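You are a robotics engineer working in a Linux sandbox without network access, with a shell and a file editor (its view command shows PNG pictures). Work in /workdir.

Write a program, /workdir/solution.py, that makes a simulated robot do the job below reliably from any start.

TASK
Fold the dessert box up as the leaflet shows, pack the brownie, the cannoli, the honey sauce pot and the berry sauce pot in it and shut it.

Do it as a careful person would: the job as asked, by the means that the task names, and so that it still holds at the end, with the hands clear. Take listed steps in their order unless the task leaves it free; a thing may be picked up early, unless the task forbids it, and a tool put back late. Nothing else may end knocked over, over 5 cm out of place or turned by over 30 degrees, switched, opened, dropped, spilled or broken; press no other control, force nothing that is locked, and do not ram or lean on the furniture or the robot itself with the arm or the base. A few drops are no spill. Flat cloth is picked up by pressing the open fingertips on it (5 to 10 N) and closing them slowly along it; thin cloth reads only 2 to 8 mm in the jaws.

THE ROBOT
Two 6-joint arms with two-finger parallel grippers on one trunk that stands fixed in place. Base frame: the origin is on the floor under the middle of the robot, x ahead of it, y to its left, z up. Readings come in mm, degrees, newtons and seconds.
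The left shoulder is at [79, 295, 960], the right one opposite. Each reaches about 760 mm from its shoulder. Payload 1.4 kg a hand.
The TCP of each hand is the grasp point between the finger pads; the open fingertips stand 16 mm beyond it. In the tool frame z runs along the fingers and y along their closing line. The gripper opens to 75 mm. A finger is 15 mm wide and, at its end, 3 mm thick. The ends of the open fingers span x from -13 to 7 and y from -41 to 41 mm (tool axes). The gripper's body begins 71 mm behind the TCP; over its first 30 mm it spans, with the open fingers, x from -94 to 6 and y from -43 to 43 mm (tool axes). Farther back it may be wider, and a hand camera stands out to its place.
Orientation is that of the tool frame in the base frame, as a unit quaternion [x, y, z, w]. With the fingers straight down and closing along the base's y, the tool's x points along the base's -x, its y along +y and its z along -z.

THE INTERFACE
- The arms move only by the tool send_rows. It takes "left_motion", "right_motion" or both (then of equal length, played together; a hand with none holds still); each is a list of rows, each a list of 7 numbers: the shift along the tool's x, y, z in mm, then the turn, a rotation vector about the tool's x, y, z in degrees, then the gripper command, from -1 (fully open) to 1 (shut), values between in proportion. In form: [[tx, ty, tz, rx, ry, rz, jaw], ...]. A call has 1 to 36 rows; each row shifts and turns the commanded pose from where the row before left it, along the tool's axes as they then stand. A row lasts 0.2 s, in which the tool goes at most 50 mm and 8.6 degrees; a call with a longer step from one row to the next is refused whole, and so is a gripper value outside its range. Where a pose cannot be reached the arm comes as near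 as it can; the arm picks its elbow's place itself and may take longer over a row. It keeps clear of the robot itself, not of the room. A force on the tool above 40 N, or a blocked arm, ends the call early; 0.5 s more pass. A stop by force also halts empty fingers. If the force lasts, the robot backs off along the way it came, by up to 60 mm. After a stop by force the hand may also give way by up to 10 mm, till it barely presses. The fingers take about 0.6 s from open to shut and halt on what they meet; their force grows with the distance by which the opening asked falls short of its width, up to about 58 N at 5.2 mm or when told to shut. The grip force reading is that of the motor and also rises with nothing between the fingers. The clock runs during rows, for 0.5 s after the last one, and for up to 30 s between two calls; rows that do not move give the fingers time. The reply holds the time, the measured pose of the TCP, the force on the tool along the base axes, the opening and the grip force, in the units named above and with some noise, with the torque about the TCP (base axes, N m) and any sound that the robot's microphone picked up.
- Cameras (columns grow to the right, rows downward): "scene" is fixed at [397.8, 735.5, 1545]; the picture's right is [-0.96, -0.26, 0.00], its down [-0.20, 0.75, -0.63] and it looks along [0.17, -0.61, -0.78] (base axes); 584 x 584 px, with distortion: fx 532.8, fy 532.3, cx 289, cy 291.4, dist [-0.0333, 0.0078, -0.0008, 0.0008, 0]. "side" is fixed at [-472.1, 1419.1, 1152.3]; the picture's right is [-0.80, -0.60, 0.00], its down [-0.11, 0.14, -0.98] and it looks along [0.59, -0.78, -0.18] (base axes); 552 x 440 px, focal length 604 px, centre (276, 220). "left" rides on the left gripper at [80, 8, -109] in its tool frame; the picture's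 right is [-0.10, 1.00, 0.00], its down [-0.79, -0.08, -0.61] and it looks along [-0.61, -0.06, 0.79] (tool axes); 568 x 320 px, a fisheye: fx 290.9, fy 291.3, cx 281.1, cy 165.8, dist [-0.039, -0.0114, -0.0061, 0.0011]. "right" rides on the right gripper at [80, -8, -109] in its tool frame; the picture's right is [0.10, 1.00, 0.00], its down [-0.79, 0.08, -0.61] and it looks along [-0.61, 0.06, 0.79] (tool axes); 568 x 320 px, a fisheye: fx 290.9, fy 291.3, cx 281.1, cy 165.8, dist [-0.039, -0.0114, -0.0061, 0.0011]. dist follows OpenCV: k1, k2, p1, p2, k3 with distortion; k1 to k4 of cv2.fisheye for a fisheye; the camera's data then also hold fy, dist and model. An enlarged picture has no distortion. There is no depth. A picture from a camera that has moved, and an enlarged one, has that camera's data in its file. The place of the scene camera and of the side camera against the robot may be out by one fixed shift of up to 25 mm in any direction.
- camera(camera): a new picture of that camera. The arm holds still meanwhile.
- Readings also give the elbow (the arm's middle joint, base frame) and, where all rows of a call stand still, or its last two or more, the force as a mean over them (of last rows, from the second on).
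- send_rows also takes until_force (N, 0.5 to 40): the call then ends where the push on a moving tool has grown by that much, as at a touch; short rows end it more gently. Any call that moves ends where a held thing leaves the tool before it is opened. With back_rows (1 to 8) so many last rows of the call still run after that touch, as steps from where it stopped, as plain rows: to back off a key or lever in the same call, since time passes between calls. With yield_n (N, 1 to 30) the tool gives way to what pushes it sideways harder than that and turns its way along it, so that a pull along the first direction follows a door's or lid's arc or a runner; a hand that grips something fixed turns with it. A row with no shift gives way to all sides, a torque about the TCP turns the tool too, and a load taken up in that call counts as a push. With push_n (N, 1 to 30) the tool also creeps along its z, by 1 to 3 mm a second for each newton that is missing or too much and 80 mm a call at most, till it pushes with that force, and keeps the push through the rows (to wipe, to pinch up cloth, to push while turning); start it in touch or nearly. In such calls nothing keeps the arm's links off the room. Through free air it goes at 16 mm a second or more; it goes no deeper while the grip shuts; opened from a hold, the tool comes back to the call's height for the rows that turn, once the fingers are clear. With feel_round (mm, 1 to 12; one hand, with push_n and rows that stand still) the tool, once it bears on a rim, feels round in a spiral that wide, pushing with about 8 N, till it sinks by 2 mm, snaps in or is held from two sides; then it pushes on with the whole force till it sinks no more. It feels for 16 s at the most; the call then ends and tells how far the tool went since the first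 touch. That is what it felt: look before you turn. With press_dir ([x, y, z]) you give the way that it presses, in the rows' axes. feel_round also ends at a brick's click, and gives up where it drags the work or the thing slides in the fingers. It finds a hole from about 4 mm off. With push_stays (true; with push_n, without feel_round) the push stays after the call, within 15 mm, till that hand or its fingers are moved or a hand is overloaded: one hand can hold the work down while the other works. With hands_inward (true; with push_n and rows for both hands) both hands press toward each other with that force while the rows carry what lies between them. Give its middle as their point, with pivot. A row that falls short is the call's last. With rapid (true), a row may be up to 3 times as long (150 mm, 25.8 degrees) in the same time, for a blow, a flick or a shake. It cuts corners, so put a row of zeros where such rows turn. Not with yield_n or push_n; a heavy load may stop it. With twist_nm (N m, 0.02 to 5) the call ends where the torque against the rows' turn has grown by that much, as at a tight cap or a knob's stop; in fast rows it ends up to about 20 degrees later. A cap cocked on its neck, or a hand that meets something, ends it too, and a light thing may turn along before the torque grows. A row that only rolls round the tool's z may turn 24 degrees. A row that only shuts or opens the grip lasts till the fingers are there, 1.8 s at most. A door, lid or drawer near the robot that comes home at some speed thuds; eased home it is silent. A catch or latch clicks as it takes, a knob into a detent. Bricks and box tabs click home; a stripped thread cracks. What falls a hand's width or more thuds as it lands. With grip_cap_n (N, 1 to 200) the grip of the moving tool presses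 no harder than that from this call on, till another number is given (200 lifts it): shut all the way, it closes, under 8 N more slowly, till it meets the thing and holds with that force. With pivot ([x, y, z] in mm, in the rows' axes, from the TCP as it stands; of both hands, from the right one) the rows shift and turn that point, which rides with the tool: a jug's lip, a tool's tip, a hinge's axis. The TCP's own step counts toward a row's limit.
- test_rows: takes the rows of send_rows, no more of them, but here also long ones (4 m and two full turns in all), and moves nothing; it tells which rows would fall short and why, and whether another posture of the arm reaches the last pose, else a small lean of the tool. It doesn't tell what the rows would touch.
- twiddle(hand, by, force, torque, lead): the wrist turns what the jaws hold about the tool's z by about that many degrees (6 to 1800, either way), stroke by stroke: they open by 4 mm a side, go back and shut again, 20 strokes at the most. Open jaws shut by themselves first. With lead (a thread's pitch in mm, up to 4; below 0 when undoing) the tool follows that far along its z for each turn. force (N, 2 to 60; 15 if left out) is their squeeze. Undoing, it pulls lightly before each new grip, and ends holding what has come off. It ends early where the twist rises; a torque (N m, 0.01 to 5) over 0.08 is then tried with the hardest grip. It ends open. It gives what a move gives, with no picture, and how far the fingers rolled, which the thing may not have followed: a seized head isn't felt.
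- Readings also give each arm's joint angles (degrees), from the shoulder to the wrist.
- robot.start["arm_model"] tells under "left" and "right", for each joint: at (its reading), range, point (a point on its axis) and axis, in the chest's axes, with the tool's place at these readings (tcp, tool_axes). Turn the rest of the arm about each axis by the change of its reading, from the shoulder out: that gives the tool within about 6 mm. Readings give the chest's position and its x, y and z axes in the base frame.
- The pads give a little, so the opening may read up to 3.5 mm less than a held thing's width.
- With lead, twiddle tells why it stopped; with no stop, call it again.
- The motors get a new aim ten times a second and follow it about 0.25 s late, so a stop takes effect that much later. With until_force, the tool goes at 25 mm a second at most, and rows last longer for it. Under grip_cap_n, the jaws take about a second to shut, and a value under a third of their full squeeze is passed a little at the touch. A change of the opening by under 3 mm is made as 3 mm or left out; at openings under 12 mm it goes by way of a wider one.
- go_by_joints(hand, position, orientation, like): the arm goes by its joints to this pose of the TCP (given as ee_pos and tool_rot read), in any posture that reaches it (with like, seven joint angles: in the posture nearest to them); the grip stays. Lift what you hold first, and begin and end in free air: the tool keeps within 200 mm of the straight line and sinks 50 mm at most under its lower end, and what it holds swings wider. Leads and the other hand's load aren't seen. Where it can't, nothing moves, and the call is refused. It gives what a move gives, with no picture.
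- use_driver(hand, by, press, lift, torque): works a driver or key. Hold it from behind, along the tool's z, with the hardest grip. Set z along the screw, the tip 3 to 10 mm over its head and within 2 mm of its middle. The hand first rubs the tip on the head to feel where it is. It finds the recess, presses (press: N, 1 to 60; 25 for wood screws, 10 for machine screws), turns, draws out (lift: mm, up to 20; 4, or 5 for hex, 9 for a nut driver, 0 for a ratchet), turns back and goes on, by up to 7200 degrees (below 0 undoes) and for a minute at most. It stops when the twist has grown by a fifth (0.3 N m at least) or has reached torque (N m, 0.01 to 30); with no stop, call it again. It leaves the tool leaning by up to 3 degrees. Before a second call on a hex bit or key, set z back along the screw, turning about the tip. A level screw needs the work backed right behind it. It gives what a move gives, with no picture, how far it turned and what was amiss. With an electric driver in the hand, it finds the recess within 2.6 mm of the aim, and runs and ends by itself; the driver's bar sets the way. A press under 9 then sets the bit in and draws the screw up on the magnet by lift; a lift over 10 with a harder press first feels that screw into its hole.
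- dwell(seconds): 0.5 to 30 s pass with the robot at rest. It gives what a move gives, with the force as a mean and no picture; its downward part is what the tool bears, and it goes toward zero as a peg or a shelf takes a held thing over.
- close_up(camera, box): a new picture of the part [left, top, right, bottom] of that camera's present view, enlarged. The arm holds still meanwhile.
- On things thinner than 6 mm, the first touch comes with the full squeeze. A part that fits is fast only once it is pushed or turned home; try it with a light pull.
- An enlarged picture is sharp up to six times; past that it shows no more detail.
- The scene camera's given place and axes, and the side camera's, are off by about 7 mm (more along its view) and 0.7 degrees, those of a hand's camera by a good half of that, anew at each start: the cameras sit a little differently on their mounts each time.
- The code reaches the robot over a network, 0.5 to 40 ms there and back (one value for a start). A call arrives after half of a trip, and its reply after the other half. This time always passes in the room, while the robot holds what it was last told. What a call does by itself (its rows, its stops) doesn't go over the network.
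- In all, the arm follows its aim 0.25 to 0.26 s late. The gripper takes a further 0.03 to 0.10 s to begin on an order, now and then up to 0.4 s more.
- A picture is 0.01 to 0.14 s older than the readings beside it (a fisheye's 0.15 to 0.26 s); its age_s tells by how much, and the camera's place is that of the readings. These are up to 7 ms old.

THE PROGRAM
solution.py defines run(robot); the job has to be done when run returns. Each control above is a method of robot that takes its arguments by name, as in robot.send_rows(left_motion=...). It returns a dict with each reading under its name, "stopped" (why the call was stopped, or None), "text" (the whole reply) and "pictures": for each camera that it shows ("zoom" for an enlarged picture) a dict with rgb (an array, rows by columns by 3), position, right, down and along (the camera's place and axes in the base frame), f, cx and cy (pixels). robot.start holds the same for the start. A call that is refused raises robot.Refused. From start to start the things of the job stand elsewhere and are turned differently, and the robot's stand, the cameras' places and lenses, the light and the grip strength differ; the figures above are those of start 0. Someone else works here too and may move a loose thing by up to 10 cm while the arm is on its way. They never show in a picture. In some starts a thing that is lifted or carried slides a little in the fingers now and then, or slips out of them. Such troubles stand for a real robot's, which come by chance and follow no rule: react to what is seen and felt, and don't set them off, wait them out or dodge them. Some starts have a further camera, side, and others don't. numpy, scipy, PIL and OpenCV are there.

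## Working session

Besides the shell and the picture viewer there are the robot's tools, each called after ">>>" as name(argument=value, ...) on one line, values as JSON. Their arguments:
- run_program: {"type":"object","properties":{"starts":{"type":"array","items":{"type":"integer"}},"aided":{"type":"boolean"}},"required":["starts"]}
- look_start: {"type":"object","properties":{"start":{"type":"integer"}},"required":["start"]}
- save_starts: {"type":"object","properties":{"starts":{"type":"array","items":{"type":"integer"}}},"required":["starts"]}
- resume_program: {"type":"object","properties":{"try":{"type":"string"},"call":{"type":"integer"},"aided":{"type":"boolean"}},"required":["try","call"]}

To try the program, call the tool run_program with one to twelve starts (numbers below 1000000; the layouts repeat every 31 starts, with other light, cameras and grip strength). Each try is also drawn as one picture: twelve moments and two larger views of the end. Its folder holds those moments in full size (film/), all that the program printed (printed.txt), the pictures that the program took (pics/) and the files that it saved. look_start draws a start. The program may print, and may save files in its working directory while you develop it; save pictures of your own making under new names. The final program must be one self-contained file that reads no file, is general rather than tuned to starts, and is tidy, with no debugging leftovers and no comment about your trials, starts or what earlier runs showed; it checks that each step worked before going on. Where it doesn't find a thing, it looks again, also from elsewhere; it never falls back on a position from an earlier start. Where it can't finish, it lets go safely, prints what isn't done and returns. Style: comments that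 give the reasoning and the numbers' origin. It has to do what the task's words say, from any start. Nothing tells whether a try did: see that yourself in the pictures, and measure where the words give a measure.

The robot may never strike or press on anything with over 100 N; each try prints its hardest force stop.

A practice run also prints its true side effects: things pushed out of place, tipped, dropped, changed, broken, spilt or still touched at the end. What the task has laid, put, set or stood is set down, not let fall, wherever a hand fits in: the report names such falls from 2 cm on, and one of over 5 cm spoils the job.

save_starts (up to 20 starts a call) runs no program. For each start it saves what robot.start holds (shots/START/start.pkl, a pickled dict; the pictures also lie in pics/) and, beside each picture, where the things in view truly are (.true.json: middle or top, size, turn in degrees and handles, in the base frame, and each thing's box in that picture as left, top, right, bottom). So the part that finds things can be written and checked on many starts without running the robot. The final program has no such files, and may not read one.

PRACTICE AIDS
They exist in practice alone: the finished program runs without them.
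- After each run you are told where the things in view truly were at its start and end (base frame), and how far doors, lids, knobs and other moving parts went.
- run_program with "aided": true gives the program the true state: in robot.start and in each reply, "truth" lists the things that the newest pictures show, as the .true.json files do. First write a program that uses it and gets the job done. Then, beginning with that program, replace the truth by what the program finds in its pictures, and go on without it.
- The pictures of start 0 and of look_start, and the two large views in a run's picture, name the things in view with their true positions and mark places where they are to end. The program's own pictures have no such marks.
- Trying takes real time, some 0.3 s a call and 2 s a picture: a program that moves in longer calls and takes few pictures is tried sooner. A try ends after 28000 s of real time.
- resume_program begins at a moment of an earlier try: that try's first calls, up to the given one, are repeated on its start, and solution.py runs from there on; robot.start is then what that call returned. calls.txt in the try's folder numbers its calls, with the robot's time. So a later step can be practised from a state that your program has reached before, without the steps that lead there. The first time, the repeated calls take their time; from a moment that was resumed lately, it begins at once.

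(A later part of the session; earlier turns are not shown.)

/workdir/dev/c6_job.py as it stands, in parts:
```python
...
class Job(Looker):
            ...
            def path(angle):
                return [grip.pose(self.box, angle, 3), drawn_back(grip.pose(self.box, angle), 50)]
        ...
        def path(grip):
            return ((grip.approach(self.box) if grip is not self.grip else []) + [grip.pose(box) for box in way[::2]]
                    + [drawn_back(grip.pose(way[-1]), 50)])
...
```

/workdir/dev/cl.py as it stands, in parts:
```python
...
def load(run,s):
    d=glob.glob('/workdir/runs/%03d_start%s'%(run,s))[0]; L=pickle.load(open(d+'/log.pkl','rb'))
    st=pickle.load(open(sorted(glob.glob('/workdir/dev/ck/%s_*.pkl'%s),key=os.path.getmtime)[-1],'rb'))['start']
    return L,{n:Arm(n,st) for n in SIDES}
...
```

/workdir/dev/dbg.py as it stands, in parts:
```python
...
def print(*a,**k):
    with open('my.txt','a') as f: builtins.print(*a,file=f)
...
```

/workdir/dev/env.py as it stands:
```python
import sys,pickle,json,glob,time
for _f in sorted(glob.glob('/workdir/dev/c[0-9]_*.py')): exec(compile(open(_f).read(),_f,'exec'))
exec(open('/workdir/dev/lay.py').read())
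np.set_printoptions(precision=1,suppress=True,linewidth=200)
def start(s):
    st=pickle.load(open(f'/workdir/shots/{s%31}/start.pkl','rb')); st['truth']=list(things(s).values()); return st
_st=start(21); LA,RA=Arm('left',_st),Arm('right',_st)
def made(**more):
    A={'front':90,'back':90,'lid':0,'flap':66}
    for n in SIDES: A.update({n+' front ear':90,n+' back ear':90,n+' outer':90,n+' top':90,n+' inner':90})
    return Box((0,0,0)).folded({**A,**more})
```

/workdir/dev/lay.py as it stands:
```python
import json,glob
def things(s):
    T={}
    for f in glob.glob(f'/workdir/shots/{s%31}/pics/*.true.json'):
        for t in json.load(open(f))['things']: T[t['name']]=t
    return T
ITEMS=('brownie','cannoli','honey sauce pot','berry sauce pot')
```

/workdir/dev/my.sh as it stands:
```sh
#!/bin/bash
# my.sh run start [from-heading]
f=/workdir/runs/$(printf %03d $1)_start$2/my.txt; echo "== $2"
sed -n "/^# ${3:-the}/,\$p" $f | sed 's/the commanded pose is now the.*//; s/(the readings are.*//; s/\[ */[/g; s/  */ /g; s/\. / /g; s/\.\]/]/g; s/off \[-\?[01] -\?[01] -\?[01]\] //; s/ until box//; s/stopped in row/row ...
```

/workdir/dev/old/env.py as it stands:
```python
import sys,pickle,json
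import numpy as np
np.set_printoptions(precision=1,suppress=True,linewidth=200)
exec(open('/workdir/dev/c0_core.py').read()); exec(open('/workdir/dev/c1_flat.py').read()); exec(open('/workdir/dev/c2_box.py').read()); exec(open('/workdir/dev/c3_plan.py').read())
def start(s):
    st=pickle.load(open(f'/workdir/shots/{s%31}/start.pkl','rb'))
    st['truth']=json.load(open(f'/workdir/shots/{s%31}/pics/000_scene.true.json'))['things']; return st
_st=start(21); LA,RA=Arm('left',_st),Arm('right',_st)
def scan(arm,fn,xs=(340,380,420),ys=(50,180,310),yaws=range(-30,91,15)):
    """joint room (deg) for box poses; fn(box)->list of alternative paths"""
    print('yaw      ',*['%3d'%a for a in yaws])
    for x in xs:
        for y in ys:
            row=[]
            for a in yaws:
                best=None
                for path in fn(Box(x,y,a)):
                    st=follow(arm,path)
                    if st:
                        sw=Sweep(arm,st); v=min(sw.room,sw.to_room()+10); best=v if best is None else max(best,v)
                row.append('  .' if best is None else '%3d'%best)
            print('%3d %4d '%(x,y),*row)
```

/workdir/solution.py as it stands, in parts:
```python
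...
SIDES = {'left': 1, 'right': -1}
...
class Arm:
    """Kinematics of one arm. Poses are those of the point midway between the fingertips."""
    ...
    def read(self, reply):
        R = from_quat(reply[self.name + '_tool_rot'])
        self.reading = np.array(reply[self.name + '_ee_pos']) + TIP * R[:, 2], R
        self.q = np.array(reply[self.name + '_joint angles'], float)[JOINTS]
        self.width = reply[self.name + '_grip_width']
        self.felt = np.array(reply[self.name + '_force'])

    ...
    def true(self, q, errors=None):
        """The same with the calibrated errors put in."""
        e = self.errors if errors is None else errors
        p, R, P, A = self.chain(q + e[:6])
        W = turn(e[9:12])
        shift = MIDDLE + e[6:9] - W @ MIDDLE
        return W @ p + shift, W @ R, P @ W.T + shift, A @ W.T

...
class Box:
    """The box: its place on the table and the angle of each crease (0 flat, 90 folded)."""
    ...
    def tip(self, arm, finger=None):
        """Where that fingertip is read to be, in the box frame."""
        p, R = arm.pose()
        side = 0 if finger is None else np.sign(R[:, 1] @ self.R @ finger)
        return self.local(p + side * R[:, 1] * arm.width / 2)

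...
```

View /tmp/a.png

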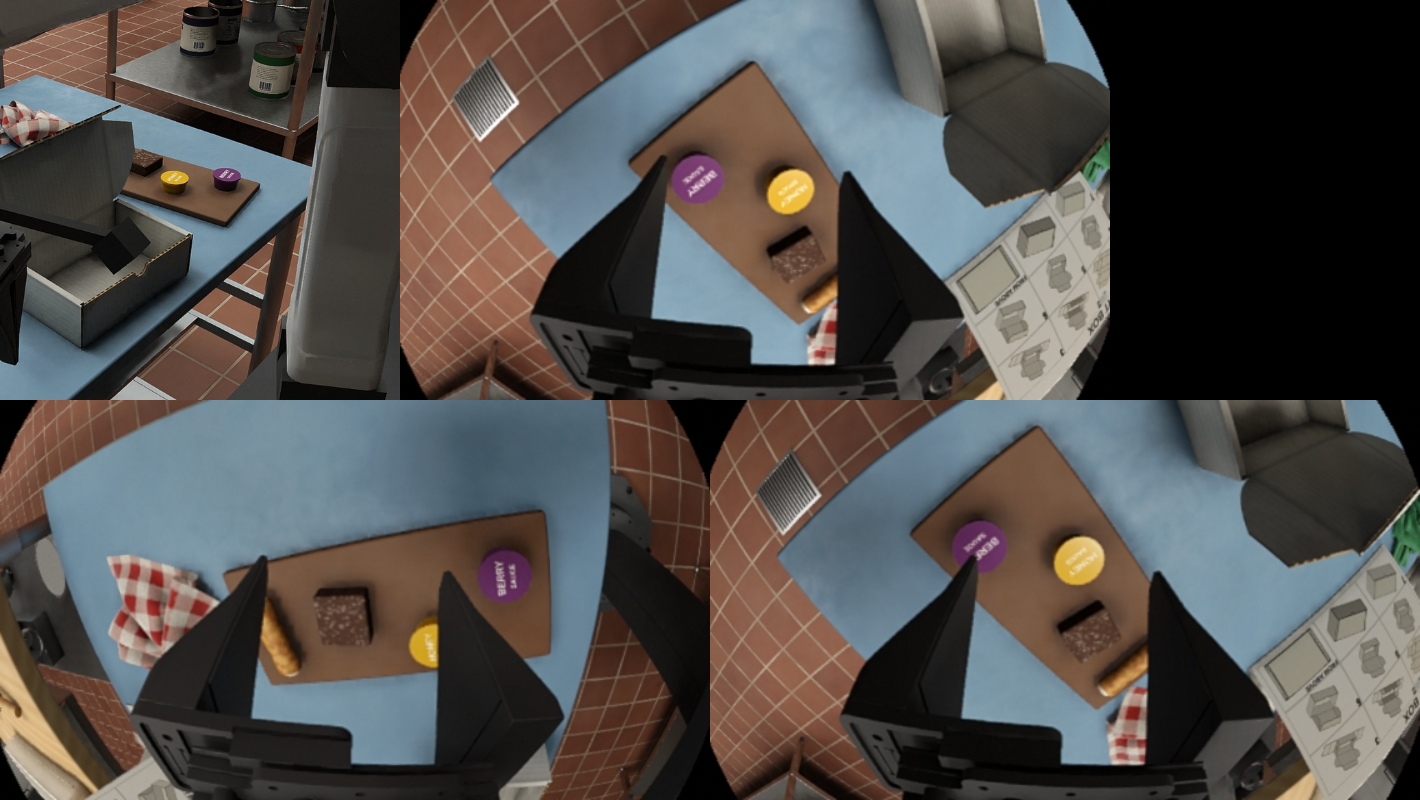

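```bash
cd /workdir; for d in runs/073_* runs/072_* ; do echo $d $(stat -c %y $d/see001.pkl | cut -c12-19) $(stat -c %y $d/log.pkl | cut -c12-19) $(ls $d/pics | wc -l) $(tail -1 $d/calls.txt | cut -c1-40); done; python3 - <<'E'
import os,glob
d='/workdir/runs/073_start76'
fs=sorted(glob.glob(d+'/see*.pkl')); t0=os.path.getmtime(fs[0]); print([round(os.path.getmtime(f)-t0) for f in fs])
E
```

```text
runs/073_start62 19:11:46 19:16:14 74 70 110.0 s send_rows
runs/073_start63 19:11:49 21:09:17 316 608 1048.4 s send_rows
runs/073_start65 19:10:34 21:30:14 466 830 1349.7 s send_rows
runs/073_start68 19:11:44 21:11:43 416 569 1063.4 s send_rows
runs/073_start71 19:11:48 21:09:36 330 516 1004.2 s send_rows
runs/073_start74 19:10:49 21:06:43 356 646 1138.9 s send_rows
runs/073_start76 19:09:25 20:55:04 352 600 1022.8 s send_rows
runs/073_start79 19:10:25 20:31:34 326 478 864.6 s send_rows
runs/073_start81 19:09:35 20:46:24 328 566 953.1 s send_rows
runs/073_start83 19:09:39 21:19:35 292 522 1025.1 s send_rows
runs/073_start85 19:09:39 21:10:32 334 605 1033.4 s send_rows
runs/073_start88 19:10:42 20:50:28 280 555 989.6 s send_rows
runs/072_start44 17:44:46 18:46:01 298 376 686.8 s send_rows
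[0, 65, 74, 95, 156, 172, 230, 248, 300, 318, 366, 383, 622, 891, 914, 991, 1005, 1169, 1200, 1351, 1551, 1596, 1709, 1728, 1791, 2037, 2268, 2573, 2856, 2901, 2927, 2977, 3225, 3487, 3772, 3961, 4101, 4137, 4161, 4177, 4200, 4207, 4315, 4336, 4344, 4481, 4504, 4510, 4628, 4650, 4656, 4767, 4780, 4813, 5079, 5409, 5449, 5472, 5567, 5894, 6012, 6031, 6119, 6141, 6316]
```

```bash
cd /workdir; python3 dev/lg.py 73 79 204 207 lr; python3 dev/lg.py 73 74 168 171 lr; W=150 dev/my.sh 73 74 "the right wall" | head -14; python3 dev/hist.py 2>&1 | head -3; cat dev/hist.py
```

```text
204 390 travel:1134 L(-68,38,38) e(8,2,3)/3 f(0,0,-19) F(0,-4,15) w2 R(-20,-280,22) e(-5,-4,-8)/1 f(0,0,0) F(1,0,3) w0 
205 393 lift_side:2028 L(-62,37,88) e(3,3,-2)/0 f(0,0,0) F(-1,2,-3) w2 R(-40,-284,23) e(-4,-3,-7)/1 f(0,0,0) F(1,-1,3) w0 box(430,217,-3) t20 F=71 B=89
206 394 lift_side:2029 L(-62,37,87) e(2,3,-2)/0 f(0,0,0) F(0,0,-1) w2 R(-37,-261,10) e(-3,-29,-1)/1 f(0,0,0) F(0,1,0) w0 
207 397 let_go:375 L(-62,37,87) e(0,0,0)/0 f(0,0,0) F(0,0,0) w2 R(-74,-310,49) e(-2,-4,-1)/0 f(0,0,0) F(2,2,-6) w0  lbe=-35
168 356 travel:1134 L(-67,38,38) e(5,2,3)/2 f(0,0,-19) F(1,0,15) w2 R(-21,-275,25) e(-6,-1,-5)/1 f(0,0,0) F(1,0,2) w0 
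169 358 lift_side:2028 L(-59,38,87) e(1,3,-2)/0 f(0,0,0) F(0,1,-4) w2 R(-36,-279,26) e(-5,-1,-4)/1 f(0,0,0) F(1,0,2) w0 box(437,219,-2) t20 F=71 B=88
170 360 lift_side:2029 L(-59,38,87) e(0,3,-3)/0 f(0,0,0) F(0,1,-1) w2 R(-31,-250,10) e(-1,-20,-1)/0 f(0,0,0) F(2,2,-1) w0 
171 362 let_go:375 L(-59,38,87) e(0,0,0)/0 f(0,0,0) F(-1,0,0) w2 R(-71,-301,47) e(-5,-5,-3)/1 f(0,0,0) F(2,2,-4) w0  lbe=-36
== 74
# the right wall
 site (420,215,-4) 15/100 n2
 13 release (423,220,-3) off(3,6,0) F=61 B=84 rw=4 
 15 arrange (427,214,-3) off(7,0,1) 
 16 attempt (427,214,-3) off(0,0,0) rbe=94 call 154 t325
 17 attempt (427,215,-3) off(0,1,0) rfe=89 call 167 t351
 !! 170 lift_side row 5 (right hand): the force on the tool passed its limit at 40 N 
 18 attempt (438,215,-2) off(11,0,0) F=85[70] B=70[88] rfe=80[90] rO=-2 rI=4 h2 WIDE lead5 call 183 t386
 19 fold_side (437,217,-2) off(-1,2,0) F=85[70] B=69[88] rfe=6[90] rbe=92 h2 WIDE lead2
 20 arrange (426,218,-3) off(-10,1,0) B=89 rfe=-9[90] 
 21 attempt (426,217,-3) off(-1,0,0) rfe=91 call 209 t436
 22 attempt (422,217,-3) off(-3,-2,0) rO=45 rI=47 call 224 t464
 !! 229 roll_side row 17 (right hand): the held thing left the tool; 
Traceback (most recent call last):
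  File "/workdir/dev/hist.py", line 3, in <module>
    for d in sorted(glob.glob('/workdir/runs/0%s_start*'%sys.argv[1])):
"""hist.py run panel from-fn until-fn [starts]: how an angle went"""
exec(open('/workdir/dev/env.py').read())
for d in sorted(glob.glob('/workdir/runs/0%s_start*'%sys.argv[1])):
    if sys.argv[5:] and d.split('start')[-1] not in sys.argv[5:]: continue
    L=pickle.load(open(d+'/log.pkl','rb')); on=False; last=None; out=[]; seen=0
    for e in L:
        fn=[w[0] for w in e['where']]
        if sys.argv[3] in fn: on=True
        if sys.argv[4] in fn: seen+=1
        elif seen: break
        if not on: continue
        v=e['angles'].get(sys.argv[2])
        if v is not None and (last is None or abs(v-last)>=1): out.append('%s%s:%.0f'%(fn[0][:6],'' if not seen else seen,v)); last=v
    print(d[-2:],*out[-14:])
```

```bash
cd /workdir; grep -n "self.move({arm: parts\[1\]}, 100)" solution.py; cat > dev/under.py <<'E'
exec(open('/workdir/dev/env.py').read())
I=lambda v:'('+','.join('%d'%round(x) for x in v)+')'
for d in sorted(glob.glob('/workdir/runs/0%s_start*'%sys.argv[1])):
    no=d.split('start')[-1]; L=pickle.load(open(d+'/log.pkl','rb')); fs=glob.glob('/workdir/dev/ck/%s_*.pkl'%no)
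    if not fs: continue
    st=pickle.load(open(fs[0],'rb'))['start']; A={n:Arm(n,st) for n in SIDES}
    ls=[i for i,e in enumerate(L) if e['where'][0][0]=='lift_side' and L[i-1]['where'][0][0]=='travel']
    for i in ls:
        n='left' if L[i]['arms']['left'][2]==0 and L[i]['r']['left_grip_width']<1 else 'right'; arm=A[n]; out=[]
        for e in L[i-1:i+3]:
            arm.goal,arm.force,arm.gap,arm.errors=e['arms'][n]; arm.read(e['r']); b=Box(L[i]['believed'])
            out.append(I(b.tip(arm)*[1,arm.side,1])+'F'+I(arm.felt@b.R))
        p,R=arm.true(arm.goal)[:2]
        print(no,n[0],*out,'x',I(100*R[:,0]@b.R),'t',L[i]['box'][-1], 'STOP' if L[i+1]['r']['stopped'] else '')
E
python3 dev/under.py 73; python3 dev/under.py 71
```

```text
2029:        self.move({arm: parts[1]}, 100)
63 r (-19,281,22)F(0,2,4) (-18,280,23)F(-1,1,4) (-12,226,11)F(0,-4,4) (-14,224,24)F(1,-3,-5) x (-87,38,-32) t 19 
63 r (-18,282,21)F(0,1,4) (-17,280,23)F(1,1,4) (-15,226,11)F(0,-5,4) (-13,217,35)F(1,-1,-4) x (94,-26,22) t 19 
63 l (-19,273,27)F(0,0,2) (-18,272,28)F(1,0,3) (-18,225,10)F(2,3,-3) (-19,220,28)F(2,3,-4) x (-94,-26,-22) t 6 
65 r (-23,277,24)F(3,0,4) (-22,276,25)F(1,0,3) (-14,228,10)F(-3,-3,5) (-14,222,27)F(-1,0,-5) x (-94,26,-22) t 20 
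65 l (-13,276,29)F(-3,-4,2) (-12,276,30)F(-3,-3,2) (-18,225,10)F(2,4,-4) (-18,220,30)F(1,3,-4) x (-94,-26,-22) t 7 
68 r (-17,279,23)F(0,1,3) (-16,279,24)F(0,2,3) (-16,227,8)F(0,-5,4) (-16,224,24)F(0,-2,-6) x (98,-13,11) t 19 
68 r (-18,278,28)F(-2,-5,3) (-17,277,29)F(-1,-4,3) (-16,230,9)F(-3,-4,4) (-12,220,34)F(0,-1,-5) x (-87,38,-32) t 20 
68 r (-17,278,27)F(-1,-4,4) (-16,278,27)F(-3,-4,4) (-16,230,8)F(-1,-5,3) (-13,220,32)F(1,-2,-4) x (-98,13,-11) t 19 
68 r (-20,279,27)F(-3,-3,4) (-18,277,28)F(-4,-3,3) (-17,230,8)F(-3,-4,3) (-14,221,30)F(1,-1,-4) x (-94,26,-22) t 20 
68 r (-18,276,27)F(1,0,3) (-18,276,27)F(2,0,3) (-19,230,7)F(-5,-3,3) (-15,220,30)F(0,-1,-5) x (-87,38,-32) t 21 
68 r (-19,277,27)F(-3,-3,3) (-18,276,28)F(-2,-3,4) (-16,229,9)F(-3,-5,3) (-13,221,30)F(2,-1,-4) x (-94,26,-22) t 21 
68 r (-17,278,26)F(-3,-4,3) (-17,278,27)F(-3,-3,3) (-16,229,9)F(-4,-3,3) (-13,222,29)F(1,-1,-4) x (-87,38,-32) t 21 
68 r (-15,283,22)F(2,1,3) (-15,282,23)F(1,1,5) (-16,229,8)F(1,-4,3) (-14,217,35)F(0,0,-4) x (98,13,-11) t 20 
71 r (-16,280,23)F(0,2,4) (-16,278,25)F(0,1,3) (-15,226,9)F(0,-4,3) (-14,224,26)F(-1,-3,-6) x (98,-13,11) t 18 
71 r (-16,278,25)F(0,1,3) (-16,277,25)F(0,0,2) (-15,228,8)F(-1,-4,2) (-12,218,32)F(0,-1,-3) x (-94,26,-22) t 19 
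71 r (-15,277,29)F(-5,-3,3) (-13,276,31)F(-4,-3,2) (-15,228,10)F(-5,-3,3) (-13,222,31)F(0,-1,-2) x (-98,13,-11) t 23 
71 r (-17,276,27)F(0,1,3) (-17,275,27)F(0,0,2) (-15,227,8)F(-5,-2,3) (-12,221,31)F(1,-1,-5) x (-94,26,-22) t 24 
71 r (-14,276,26)F(-1,-4,4) (-13,275,27)F(0,-2,4) (-13,228,10)F(-1,-4,3) (-12,215,37)F(1,-1,-4) x (-87,38,-32) t 23 
71 r (-16,277,27)F(2,-2,2) (-16,276,27)F(1,0,3) (-16,226,10)F(-4,-4,3) (-11,220,31)F(0,0,-3) x (-87,38,-32) t 23 
74 r (-21,276,25)F(1,0,2) (-20,276,26)F(1,0,2) (-15,246,10)F(2,2,-1) (-54,298,47)F(2,2,-4) x (-87,38,-31) t 20 STOP
74 r (-17,276,26)F(0,2,2) (-17,276,26)F(1,1,2) (-16,229,8)F(-3,-3,4) (-18,224,25)F(2,0,-5) x (-94,26,-22) t 20 
74 l (-16,273,29)F(-3,-3,3) (-15,273,29)F(-2,-3,4) (-17,227,10)F(3,4,-3) (-17,223,28)F(3,4,-5) x (-94,-26,-22) t 6 
76 r (-19,277,23)F(2,1,3) (-18,277,24)F(1,1,3) (-16,226,8)F(-2,-2,3) (-15,224,26)F(3,-1,-6) x (-87,38,-32) t 20 
76 l (-19,276,27)F(0,1,3) (-19,276,27)F(0,2,3) (-18,226,11)F(3,4,-4) (-17,222,28)F(3,3,-4) x (-94,-26,-22) t 7 
79 r (-20,279,22)F(1,0,3) (-19,278,23)F(1,-1,3) (-17,255,10)F(0,1,0) (-53,306,49)F(2,2,-6) x (-87,38,-31) t 20 STOP
79 r (-10,279,26)F(0,-1,3) (-9,278,27)F(0,-2,3) (-17,232,7)F(-1,-5,6) (-16,224,27)F(2,-1,-6) x (-87,38,-32) t 20 
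79 l (-14,277,28)F(-2,-2,3) (-13,277,28)F(-3,-3,2) (-19,226,7)F(3,6,-4) (-19,222,25)F(2,5,-3) x (-94,-26,-22) t 6 
81 r (-17,277,27)F(1,-1,3) (-16,277,27)F(1,0,3) (-17,227,10)F(-3,-3,4) (-16,222,28)F(0,-2,-4) x (-94,26,-22) t 19 
81 l (-17,274,28)F(0,1,2) (-17,275,28)F(0,1,3) (-18,226,9)F(4,3,-4) (-17,221,27)F(3,3,-5) x (-94,-26,-22) t 5 
83 r (-19,277,25)F(2,1,4) (-19,276,26)F(1,0,3) (-13,227,7)F(-1,-4,2) (-13,221,26)F(-1,-2,-5) x (-94,26,-22) t 19 
85 r (-20,276,25)F(1,0,4) (-19,276,26)F(1,-1,4) (-16,228,7)F(-3,-3,5) (-16,224,25)F(2,0,-6) x (-87,38,-32) t 21 
85 l (-18,273,28)F(-3,-3,2) (-17,273,28)F(-3,-3,2) (-18,226,10)F(3,3,-3) (-17,222,28)F(2,3,-4) x (-94,-26,-22) t 6 
88 r (-19,278,26)F(0,1,4) (-18,278,27)F(1,1,3) (-18,228,8)F(-2,-3,4) (-16,224,27)F(0,-2,-4) x (-98,13,-11) t 20 
88 l (-14,274,28)F(-2,-4,2) (-13,275,28)F(-2,-4,2) (-18,226,8)F(3,5,-4) (-17,220,27)F(2,4,-4) x (-94,-26,-22) t 6 
33 r (-21,276,25)F(1,2,2) (-20,276,25)F(1,1,3) (-15,227,11)F(-4,-4,4) (-17,224,25)F(3,1,-4) x (-87,38,-32) t 19 
33 l (-15,276,28)F(-3,-4,3) (-14,276,28)F(-3,-4,2) (-18,225,8)F(2,3,-4) (-16,222,26)F(2,4,-4) x (-87,-38,-32) t 7 
35 r (-17,276,26)F(0,2,3) (-18,276,25)F(1,1,3) (-13,227,11)F(-3,-4,3) (-17,226,21)F(0,-2,-4) x (-98,13,-11) t 19 
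35 l (-16,275,29)F(-3,-5,2) (-15,276,29)F(-3,-4,3) (-20,226,9)F(2,5,-4) (-16,222,28)F(3,4,-4) x (-94,-26,-22) t 6 
36 r (-21,279,24)F(2,1,5) (-21,278,25)F(1,0,4) (-17,229,8)F(-3,-2,4) (-17,227,25)F(2,-1,-6) x (-87,38,-32) t 20 
36 r (-18,284,22)F(1,1,3) (-17,283,23)F(1,0,3) (-15,229,9)F(1,-4,4) (-12,218,35)F(0,-1,-6) x (98,-13,11) t 19 
36 r (-18,283,22)F(1,2,4) (-17,281,24)F(0,1,4) (-15,229,9)F(-1,-4,4) (-11,217,36)F(1,-1,-5) x (98,-13,11) t 19 
36 r (-19,282,22)F(1,1,4) (-19,281,23)F(0,1,3) (-15,229,9)F(-2,-4,4) (-13,218,35)F(0,-1,-4) x (94,-26,22) t 19 
36 r (-14,286,20)F(1,1,4) (-14,284,22)F(1,0,2) (-14,229,9)F(1,-3,4) (-13,217,36)F(1,1,-5) x (100,0,0) t 19 
36 r (-17,282,22)F(0,1,4) (-16,281,24)F(-1,1,3) (-15,229,8)F(0,-4,3) (-12,218,35)F(1,0,-5) x (98,-13,11) t 18 
36 r (-20,280,23)F(0,2,3) (-20,280,23)F(0,2,4) (-15,229,9)F(-1,-4,4) (-12,219,33)F(0,-1,-4) x (98,-13,11) t 19 
36 r (-19,279,23)F(0,0,4) (-19,280,24)F(0,1,3) (-15,228,10)F(-1,-4,4) (-12,218,35)F(0,-1,-3) x (94,-26,22) t 18 
36 r (-18,286,20)F(1,0,4) (-18,284,21)F(0,0,3) (-15,229,8)F(0,-4,4) (-12,219,34)F(1,0,-4) x (98,-13,11) t 19 
36 r (-19,282,23)F(-1,2,3) (-19,281,24)F(0,1,4) (-16,229,8)F(-1,-4,4) (-13,219,35)F(1,0,-6) x (94,-26,22) t 19 
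38 r (-21,277,23)F(2,0,4) (-20,277,25)F(0,0,4) (-17,226,10)F(-2,-3,4) (-17,225,25)F(2,1,-6) x (-87,38,-32) t 20 
38 r (-18,279,24)F(0,0,3) (-17,278,26)F(1,1,4) (-16,227,9)F(-3,-3,4) (-14,221,32)F(3,0,-6) x (-87,38,-32) t 19 
38 r (-17,278,26)F(0,0,3) (-17,278,26)F(1,1,3) (-18,229,8)F(-3,-2,5) (-14,222,31)F(3,0,-5) x (-87,38,-32) t 20 
38 r (-16,279,25)F(1,0,3) (-15,279,26)F(0,0,4) (-19,228,6)F(-3,-2,4) (-13,220,33)F(4,0,-4) x (-87,38,-32) t 20 
38 r (-17,279,28)F(1,1,3) (-16,279,28)F(1,0,4) (-19,229,8)F(-4,-2,3) (-15,221,30)F(4,1,-4) x (-87,38,-32) t 20 
38 r (-16,279,27)F(1,1,4) (-15,279,28)F(1,0,2) (-16,227,11)F(-4,-3,5) (-15,222,29)F(4,1,-4) x (-87,38,-32) t 20 
38 r (-17,280,24)F(2,1,3) (-17,278,26)F(0,1,3) (-14,227,10)F(1,-4,3) (-13,215,37)F(0,-1,-3) x (100,0,0) t 19 
38 r (-16,280,25)F(0,1,4) (-15,279,26)F(-1,2,2) (-14,226,12)F(-1,-4,3) (-12,217,36)F(0,-1,-4) x (98,-13,11) t 19 
38 r (-17,279,24)F(0,1,4) (-17,278,26)F(-1,0,4) (-14,227,11)F(1,-4,3) (-12,217,35)F(0,-2,-4) x (94,-26,22) t 19 
38 r (-16,278,26)F(0,1,3) (-16,277,27)F(-1,1,4) (-13,225,12)F(-1,-5,3) (-13,217,36)F(1,-2,-4) x (94,-26,22) t 19 
39 r (-19,278,24)F(2,0,4) (-17,277,25)F(1,-1,3) (-17,227,8)F(-3,-4,4) (-15,223,27)F(-1,-2,-5) x (-94,26,-22) t 20 
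39 r (-16,277,25)F(1,0,3) (-15,276,26)F(1,0,3) (-17,226,9)F(-2,-3,3) (-14,221,30)F(2,1,-6) x (-87,38,-32) t 19 
39 r (-17,277,25)F(0,1,4) (-15,276,27)F(1,1,2) (-16,226,10)F(-4,-3,3) (-14,219,31)F(4,2,-4) x (-87,38,-32) t 20 
39 r (-19,275,25)F(1,1,3) (-18,274,27)F(0,-1,4) (-16,226,10)F(-3,-2,3) (-16,221,28)F(5,1,-5) x (-87,38,-32) t 19 
39 r (-16,275,26)F(1,1,3) (-16,275,27)F(1,0,3) (-16,227,9)F(-4,-3,4) (-14,220,30)F(5,1,-5) x (-87,38,-32) t 20 
39 r (-17,275,27)F(1,1,3) (-17,276,27)F(0,1,3) (-17,227,7)F(-4,-3,4) (-13,219,29)F(-1,0,-4) x (-87,38,-32) t 20 
39 r (-15,276,26)F(0,0,4) (-15,276,27)F(1,1,3) (-17,228,6)F(-5,-4,3) (-15,220,28)F(1,-1,-4) x (-87,38,-32) t 19 
39 r (-14,276,27)F(1,1,2) (-15,276,27)F(1,0,2) (-17,227,7)F(-6,-4,3) (-16,220,25)F(3,1,-4) x (-87,38,-32) t 20 
39 r (-15,274,27)F(0,1,3) (-15,274,28)F(1,1,4) (-16,226,8)F(-6,-4,3) (-13,218,28)F(2,-1,-4) x (-87,38,-32) t 20 
41 r (-18,277,27)F(0,0,4) (-17,277,27)F(0,1,4) (-16,227,9)F(-2,-3,4) (-16,222,26)F(-1,-2,-4) x (-94,26,-22) t 21 
41 l (-19,273,27)F(0,-1,3) (-19,272,27)F(-1,-1,2) (-16,226,7)F(6,3,-3) (-17,223,24)F(5,3,-4) x (-94,-26,-22) t 6 
42 r (-22,277,21)F(1,1,4) (-22,277,22)F(1,0,4) (-17,226,8)F(-1,-3,4) (-17,222,26)F(0,-3,-5) x (-87,38,-32) t 20 
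42 l (-18,273,27)F(0,-1,3) (-18,274,28)F(0,0,3) (-17,226,9)F(2,3,-4) (-17,221,27)F(5,4,-4) x (-94,-26,-22) t 6 
47 r (-21,277,23)F(1,0,4) (-19,277,24)F(0,1,4) (-17,229,7)F(-2,-2,4) (-16,227,24)F(2,0,-4) x (-94,26,-22) t 20 
47 r (-19,280,24)F(2,0,4) (-19,279,25)F(0,0,4) (-12,228,12)F(-2,-4,4) (-13,222,32)F(3,0,-6) x (-87,38,-32) t 19 
47 r (-19,278,25)F(1,0,3) (-18,277,26)F(1,0,3) (-14,228,10)F(-2,-3,4) (-13,222,32)F(3,1,-5) x (-87,38,-32) t 19 
47 r (-17,280,24)F(2,0,4) (-15,279,26)F(2,0,4) (-15,228,10)F(-3,-3,4) (-14,223,32)F(3,1,-5) x (-87,38,-32) t 20 
47 r (-19,279,24)F(2,0,3) (-18,279,25)F(-1,0,4) (-14,229,10)F(-3,-4,3) (-14,222,30)F(4,2,-5) x (-87,38,-32) t 20 
47 r (-20,278,26)F(0,0,4) (-19,278,27)F(0,0,3) (-15,229,10)F(-3,-3,3) (-15,224,29)F(3,1,-4) x (-87,38,-32) t 20 
47 r (-19,278,26)F(0,0,3) (-18,278,27)F(1,0,3) (-15,229,11)F(-4,-4,4) (-14,223,31)F(4,1,-5) x (-87,38,-32) t 20 
47 r (-14,280,27)F(0,-3,4) (-13,279,27)F(0,-3,3) (-13,230,10)F(1,-4,3) (-9,219,35)F(0,-1,-5) x (98,13,-11) t 18 
47 r (-18,284,23)F(-1,0,4) (-17,283,25)F(0,0,4) (-12,229,11)F(-1,-3,4) (-9,220,36)F(1,0,-5) x (100,0,0) t 18 
```

```bash
cd /workdir; cat dev/rolls2.py; python3 dev/rolls2.py 73 2>&1 | cut -c1-260 | head -24
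```

```text
exec(open('/workdir/dev/env.py').read())
I=lambda v:'('+','.join('%d'%round(x) for x in v)+')'
for run in ('71','73'):
  for d in sorted(glob.glob('/workdir/runs/0%s_start*'%run)):
    no=d.split('start')[-1]; L=pickle.load(open(d+'/log.pkl','rb')); fs=glob.glob('/workdir/dev/ck/%s_*.pkl'%no)
    if not fs: continue
    st=pickle.load(open(fs[0],'rb'))['start']; A={n:Arm(n,st) for n in SIDES}; T=L[-1]['T']; prev=None; cnt=0
    for e in L:
        if e['where'][0][0]=='roll_side':
            for n,arm in A.items():
                f=e['arms'][n][1]
                if 25<np.linalg.norm(f[:3])<26.5 and e['r'][n+'_grip_width']>5 and cnt<3:
                    cnt+=1
                    t=e['box']; box=Box((*(rot(Z,T[2])@(np.array([*t[:2],TABLE])-MIDDLE)+MIDDLE)[:2]+T[:2],t[3]+T[2])); out=[no,n[0]]
                    for ee in (prev,e):
                        arm.goal,arm.force,arm.gap,arm.errors=ee['arms'][n]; arm.read(ee['r']); g=arm.true(arm.goal); p,R=arm.pose(); Rb=box.R.T@R
                        out+=['tip',I(box.local(p)),'palm',I(box.local(p+R@[6,0,-87])),'rot',I(rotvec(R@g[1].T)@box.R),'y',I(np.degrees(Rb[:,1][[0,2]])*np.sign(Rb[1,1])),'|']
                    print(*out,'F',I(arm.felt@box.R),'M',I(100*np.array(e['r'][n+'_wrist_torque'])@box.R),'T%.0f'%e['angles'][n+' top'],'B%.0f'%prev['angles']['back'],'q',I(arm.q[3:]))
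        prev=e
33 r tip (28,-103,16) palm (-34,-100,78) rot (-1,1,1) y (1,-2) | tip (29,-101,14) palm (-39,-95,70) rot (-1,1,2) y (2,-3) | F (-13,-5,28) M (41,88,54) T68 B85 q (8,126,46)
33 r tip (28,-103,11) palm (-34,-101,73) rot (-1,1,0) y (1,-1) | tip (29,-101,10) palm (-37,-97,68) rot (0,3,2) y (2,-3) | F (-12,-5,29) M (55,132,70) T70 B85 q (7,123,44)
33 l tip (26,103,17) palm (-36,102,78) rot (-2,1,-2) y (-2,-1) | tip (27,102,15) palm (-39,94,71) rot (1,2,-2) y (-4,3) | F (-9,2,29) M (-59,145,-39) T94 B90 q (20,135,65)
35 r tip (24,-106,19) palm (-38,-101,81) rot (-1,1,0) y (2,-2) | tip (27,-104,17) palm (-41,-97,72) rot (-1,1,1) y (3,-3) | F (-11,-2,28) M (28,103,30) T80 B88 q (9,124,39)
35 l tip (26,100,15) palm (-36,100,77) rot (-2,1,-2) y (-1,-1) | tip (28,99,13) palm (-39,92,69) rot (0,2,-2) y (-3,3) | F (-10,4,29) M (-74,149,-75) T94 B89 q (4,133,54)
41 r tip (25,-99,12) palm (-37,-97,73) rot (1,0,1) y (1,0) | tip (28,-97,11) palm (-38,-94,67) rot (2,2,2) y (2,-1) | F (-10,-4,29) M (71,158,84) T70 B83 q (-9,111,22)
41 l tip (18,105,17) palm (-43,102,79) rot (0,1,-2) y (-1,1) | tip (19,101,10) palm (-46,95,67) rot (0,3,-2) y (-3,3) | F (-12,0,30) M (-25,146,-41) T90 B89 q (-11,115,22)
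42 r tip (27,-97,20) palm (-36,-96,80) rot (1,-1,1) y (1,0) | tip (29,-91,21) palm (-40,-85,74) rot (0,0,1) y (3,-2) | F (-12,-7,24) M (68,66,67) T69 B89 q (36,131,52)
42 l tip (22,105,15) palm (-41,103,76) rot (-1,0,-2) y (-1,0) | tip (25,103,14) palm (-42,97,70) rot (0,2,-3) y (-3,2) | F (-14,4,34) M (-56,158,-65) T92 B89 q (-26,116,18)
63 r tip (26,-101,13) palm (-35,-99,75) rot (0,1,1) y (1,-1) | tip (28,-98,10) palm (-38,-94,67) rot (1,2,2) y (2,-2) | F (-14,-4,30) M (71,104,66) T70 B85 q (-5,114,22)
63 l tip (22,100,20) palm (-41,100,80) rot (-1,0,-3) y (-1,-1) | tip (24,98,16) palm (-43,92,72) rot (-1,2,-3) y (-3,2) | F (-13,4,33) M (-39,159,-73) T93 B88 q (-24,118,26)
65 r tip (26,-105,14) palm (-35,-102,76) rot (-1,1,0) y (1,-1) | tip (31,-101,22) palm (-34,-99,80) rot (2,3,2) y (2,-1) | F (-8,-3,24) M (55,137,67) T68 B87 q (4,120,34)
65 r tip (13,-105,12) palm (-46,-102,76) rot (0,3,0) y (2,-1) | tip (18,-104,16) palm (-47,-99,74) rot (0,4,2) y (2,-3) | F (-16,-7,34) M (113,112,78) T71 B87 q (6,121,33)
65 l tip (20,103,15) palm (-41,101,77) rot (0,2,-2) y (-1,0) | tip (26,100,19) palm (-41,96,75) rot (-1,2,-3) y (-2,2) | F (-4,1,5) M (-35,19,-21) T92 B90 q (-24,112,21)
68 r tip (28,-104,13) palm (-33,-101,75) rot (-1,1,0) y (1,-2) | tip (30,-99,17) palm (-35,-97,75) rot (2,3,3) y (1,-1) | F (-6,-1,20) M (14,134,60) T66 B85 q (1,119,34)
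68 r tip (14,-105,11) palm (-46,-103,74) rot (-1,3,1) y (1,-1) | tip (18,-102,10) palm (-47,-99,69) rot (1,4,3) y (1,-2) | F (-12,-4,30) M (56,155,88) T68 B85 q (0,119,33)
71 r tip (25,-105,10) palm (-36,-102,72) rot (0,2,0) y (2,-1) | tip (29,-102,17) palm (-37,-99,74) rot (2,3,2) y (2,-1) | F (-6,0,20) M (41,123,50) T68 B83 q (1,115,25)
71 r tip (21,-104,7) palm (-39,-101,70) rot (0,2,0) y (2,-1) | tip (27,-102,16) palm (-39,-99,74) rot (2,3,2) y (2,-1) | F (-7,0,22) M (45,121,58) T67 B83 q (1,114,25)
74 r tip (27,-106,24) palm (-36,-103,84) rot (0,-1,1) y (1,-1) | tip (29,-102,23) palm (-39,-94,76) rot (-1,0,1) y (4,-4) | F (-9,-2,25) M (41,86,64) T81 B88 q (30,131,52)
74 l tip (20,103,15) palm (-42,102,76) rot (0,1,-2) y (-1,0) | tip (23,102,14) palm (-43,97,71) rot (0,3,-3) y (-2,2) | F (-11,4,34) M (-65,181,-87) T92 B89 q (-24,114,20)
76 r tip (29,-103,18) palm (-34,-101,78) rot (0,0,1) y (1,-1) | tip (30,-99,21) palm (-37,-93,76) rot (0,1,1) y (3,-3) | F (-9,-6,27) M (34,127,48) T80 B89 q (30,133,54)
76 l tip (18,104,18) palm (-44,102,80) rot (0,1,-2) y (-2,1) | tip (21,103,17) palm (-45,97,73) rot (0,2,-3) y (-4,3) | F (-13,3,36) M (-35,184,-74) T92 B90 q (-28,115,23)
79 r tip (15,-108,14) palm (-44,-103,77) rot (-1,3,0) y (2,-2) | tip (19,-106,17) palm (-45,-100,75) rot (0,4,2) y (2,-3) | F (-14,-7,33) M (94,147,77) T70 B85 q (6,123,39)
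79 l tip (19,103,17) palm (-42,101,78) rot (0,1,-2) y (-1,0) | tip (24,104,17) palm (-43,97,72) rot (0,1,-2) y (-3,2) | F (-12,2,38) M (-35,198,-73) T92 B88 q (-33,105,16)
```

```bash
cd /workdir; python3 dev/wings.py 73 4 2>&1 | cut -c1-200
```

```text
63 l OK  (113,133,112) w0 L-11 (54,132,120)m(-4,1) w16 (33,125,119)m(-4,1) w39 (40,93,132)m(-3,-1) w83 L1 (44,74,121)m(2,-6) w125 L-9 (60,73,120)m(3,-7) w172 L-2
63 r BAD (110,136,121) w1 L-3 (46,136,116) w32 (11,121,107) w27 (25,82,139) w24 L-3 (51,80,122) w24 L-2 (69,80,122) w5 L1
63 r BAD (112,137,117) w14 L2 (43,135,114) w38 (15,123,111) w21 (29,84,140) w21 L-3 (54,79,118) w21 L-2 (69,78,120) w5 L2
63 r BAD (115,136,114) w14 L2 (38,134,117) w21 (23,124,120) w21 (40,88,137) w21 L-8 (65,73,123) w21 (76,73,123) w4 L2
65 l BAD (117,131,110) w0 L-11 (56,129,119)m(-6,2) w19 (40,124,117)m(-7,2) w38 (52,84,138)m(-6,2) w28 L11 (64,67,125)m(-6,2) w28 L6 (79,66,109)m(-6,2) w28 L2
65 l BAD (101,134,122) w28 L2 (33,132,119) w39 (11,121,113) w27 (28,86,131) w27 L1 (47,74,117)m(4,-2) w24 L-1 (61,77,118)m(9,-5) w8 L2
65 l OK  (103,134,120) w18 L-1 (36,132,116) w38 (17,121,114) w60 (25,84,130) w104 L-1 (46,75,120)m(2,-2) w132 L-5 (61,73,114)m(2,-2) w172 L1
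65 r BAD (106,134,119) w1 L0 (42,136,112) w34 (8,116,109) w24 (25,82,138) w24 L-1 (52,78,122) w17 L-1 (64,78,120)m(3,-2) w5 L2
74 l BAD (118,134,108) w1 L-14 (53,134,117) w18 (39,127,116)m(-5,1) w38 (51,93,140)m(-6,2) w75 L3 (62,68,126)m(0,-3) w37 L9 (75,66,116)m(0,-3) w37 L2
74 l BAD (102,135,124) w37 L2 (30,133,113) w45 (8,122,109) w37 (29,83,132) w36 L1 (47,76,119) w24 L-3 (62,77,118)m(5,-1) w6 L2
74 l BAD (109,132,119) w5 L-1 (42,131,118) w31 (24,123,114)m(-3,0) w50 (41,96,126)m(-3,0) w73 L7 (58,91,114)m(-1,-9) w34 L7 (69,81,103)m(-1,-9) w33 L2
74 l OK  (102,131,123) w33 L2 (33,131,115) w40 (18,121,113) w58 (34,93,123)m(-1,-3) w87 (40,79,118)m(4,-7) w115 L-4 (61,80,117)m(3,-10) w172 L1
76 l BAD (116,132,111) w0 L-13 (54,131,116)m(-5,0) w16 (43,125,116)m(-8,3) w30 (51,81,141)m(-7,1) w17 L12 (64,64,126)m(-7,1) w17 L8 (79,65,111)m(-7,1) w19 L4
76 l OK  (99,135,122) w16 L2 (36,134,115) w33 (17,124,112) w54 (17,86,125) w101 L0 (39,74,119)m(3,-1) w126 L-5 (58,75,118)m(3,-2) w172 L1
76 r OK  (108,133,119) w0 L-2 (51,130,110)m(-7,4) w27 (32,121,111)m(-8,5) w53 (30,81,135)m(-8,4) w111 L-1 (50,67,129)m(-7,4) w139 L-6 (63,61,119)m(-7,4) w172 L0
81 l OK  (119,133,108) w1 L-17 (56,138,115)m(-4,0) w22 (34,124,116)m(-4,0) w52 (40,79,147)m(-4,0) w113 L-14 (56,71,127)m(-4,0) w137 L-17 (65,67,122)m(-3,0) w172 L-3
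81 r BAD (111,137,113) w0 L-10 (46,134,114) w32 (17,116,115)m(-2,2) w25 (31,83,139)m(-2,2) w25 L-8 (58,76,122)m(-2,2) w20 (66,76,121) w5 L1
81 r OK  (116,134,114) w15 L1 (42,132,115) w36 (26,123,117) w56 (30,84,135) w105 L-8 (56,79,121) w121 L-13 (64,80,123)m(3,-4) w172 L2
85 l OK  (118,133,110) w0 L-14 (52,137,114) w20 (36,126,118)m(-4,-1) w43 (33,81,140)m(-2,-2) w109 L-9 (61,74,123) w138 L-12 (66,74,123)m(2,-5) w172 L-1
85 r BAD (111,135,118) w1 L-8 (42,134,111) w36 (9,116,114) w24 (27,81,142) w24 L-7 (53,76,121) w22 L-6 (66,80,121)m(2,-2) w7 L1
85 r BAD (113,134,116) w16 L1 (40,132,112) w39 (23,122,115) w63 (25,79,142) w29 L-6 (55,76,124) w22 L-7 (64,79,122)m(4,-3) w7 L1
85 r BAD (110,135,114) w17 L1 (33,135,115) w25 (19,120,122) w25 (40,85,140) w25 L-8 (61,70,131) w32 L-11 (69,76,132)m(5,-4) w6 L1
88 l OK  (115,134,113) w-0 L-11 (57,135,122)m(-3,1) w13 (35,126,119)m(-7,4) w38 (34,87,131)m(-7,4) w102 L-4 (53,68,121)m(-7,4) w151 L-8 (63,65,112)m(-6,3) w172 L-2
88 r OK  (105,136,119) w0 L-2 (51,135,116)m(-2,2) w17 (20,123,113)m(-3,2) w54 (22,83,132)m(-3,3) w107 L-1 (54,68,126)m(-3,3) w139 L-6 (64,66,124)m(-3,3) w172 L2
--
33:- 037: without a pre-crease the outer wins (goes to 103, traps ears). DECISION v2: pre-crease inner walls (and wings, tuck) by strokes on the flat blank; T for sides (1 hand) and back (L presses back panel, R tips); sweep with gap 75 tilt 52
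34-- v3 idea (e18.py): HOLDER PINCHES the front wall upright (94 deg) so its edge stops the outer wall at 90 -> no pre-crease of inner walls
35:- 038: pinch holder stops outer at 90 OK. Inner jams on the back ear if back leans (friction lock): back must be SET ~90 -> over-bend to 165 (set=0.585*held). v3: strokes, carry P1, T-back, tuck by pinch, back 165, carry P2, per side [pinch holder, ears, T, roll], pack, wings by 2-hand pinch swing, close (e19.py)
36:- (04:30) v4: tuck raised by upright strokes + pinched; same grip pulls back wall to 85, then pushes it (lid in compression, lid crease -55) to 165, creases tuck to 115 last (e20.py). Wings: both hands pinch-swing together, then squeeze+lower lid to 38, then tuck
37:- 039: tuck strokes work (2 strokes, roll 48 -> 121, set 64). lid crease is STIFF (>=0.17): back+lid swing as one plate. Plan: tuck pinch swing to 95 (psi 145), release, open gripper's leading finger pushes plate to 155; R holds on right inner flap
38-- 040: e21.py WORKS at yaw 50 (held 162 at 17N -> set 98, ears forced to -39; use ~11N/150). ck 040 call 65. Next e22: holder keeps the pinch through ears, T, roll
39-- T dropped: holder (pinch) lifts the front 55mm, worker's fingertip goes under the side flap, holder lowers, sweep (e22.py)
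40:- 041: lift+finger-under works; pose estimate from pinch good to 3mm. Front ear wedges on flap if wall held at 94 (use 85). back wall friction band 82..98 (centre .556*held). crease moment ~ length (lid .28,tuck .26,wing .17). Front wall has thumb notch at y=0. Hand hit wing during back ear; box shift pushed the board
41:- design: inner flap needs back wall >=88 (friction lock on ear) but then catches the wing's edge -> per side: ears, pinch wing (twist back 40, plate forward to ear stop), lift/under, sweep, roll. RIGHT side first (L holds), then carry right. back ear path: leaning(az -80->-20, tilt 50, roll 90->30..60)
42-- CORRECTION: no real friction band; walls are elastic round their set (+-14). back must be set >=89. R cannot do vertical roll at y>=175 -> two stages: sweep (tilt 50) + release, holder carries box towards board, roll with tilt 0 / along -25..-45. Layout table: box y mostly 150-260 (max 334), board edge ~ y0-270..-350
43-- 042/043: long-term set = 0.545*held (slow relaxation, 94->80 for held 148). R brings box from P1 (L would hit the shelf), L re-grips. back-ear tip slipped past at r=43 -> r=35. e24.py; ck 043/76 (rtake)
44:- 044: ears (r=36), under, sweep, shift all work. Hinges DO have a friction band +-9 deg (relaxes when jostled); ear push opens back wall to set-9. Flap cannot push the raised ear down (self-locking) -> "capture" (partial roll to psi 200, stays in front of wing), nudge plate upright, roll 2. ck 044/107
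```

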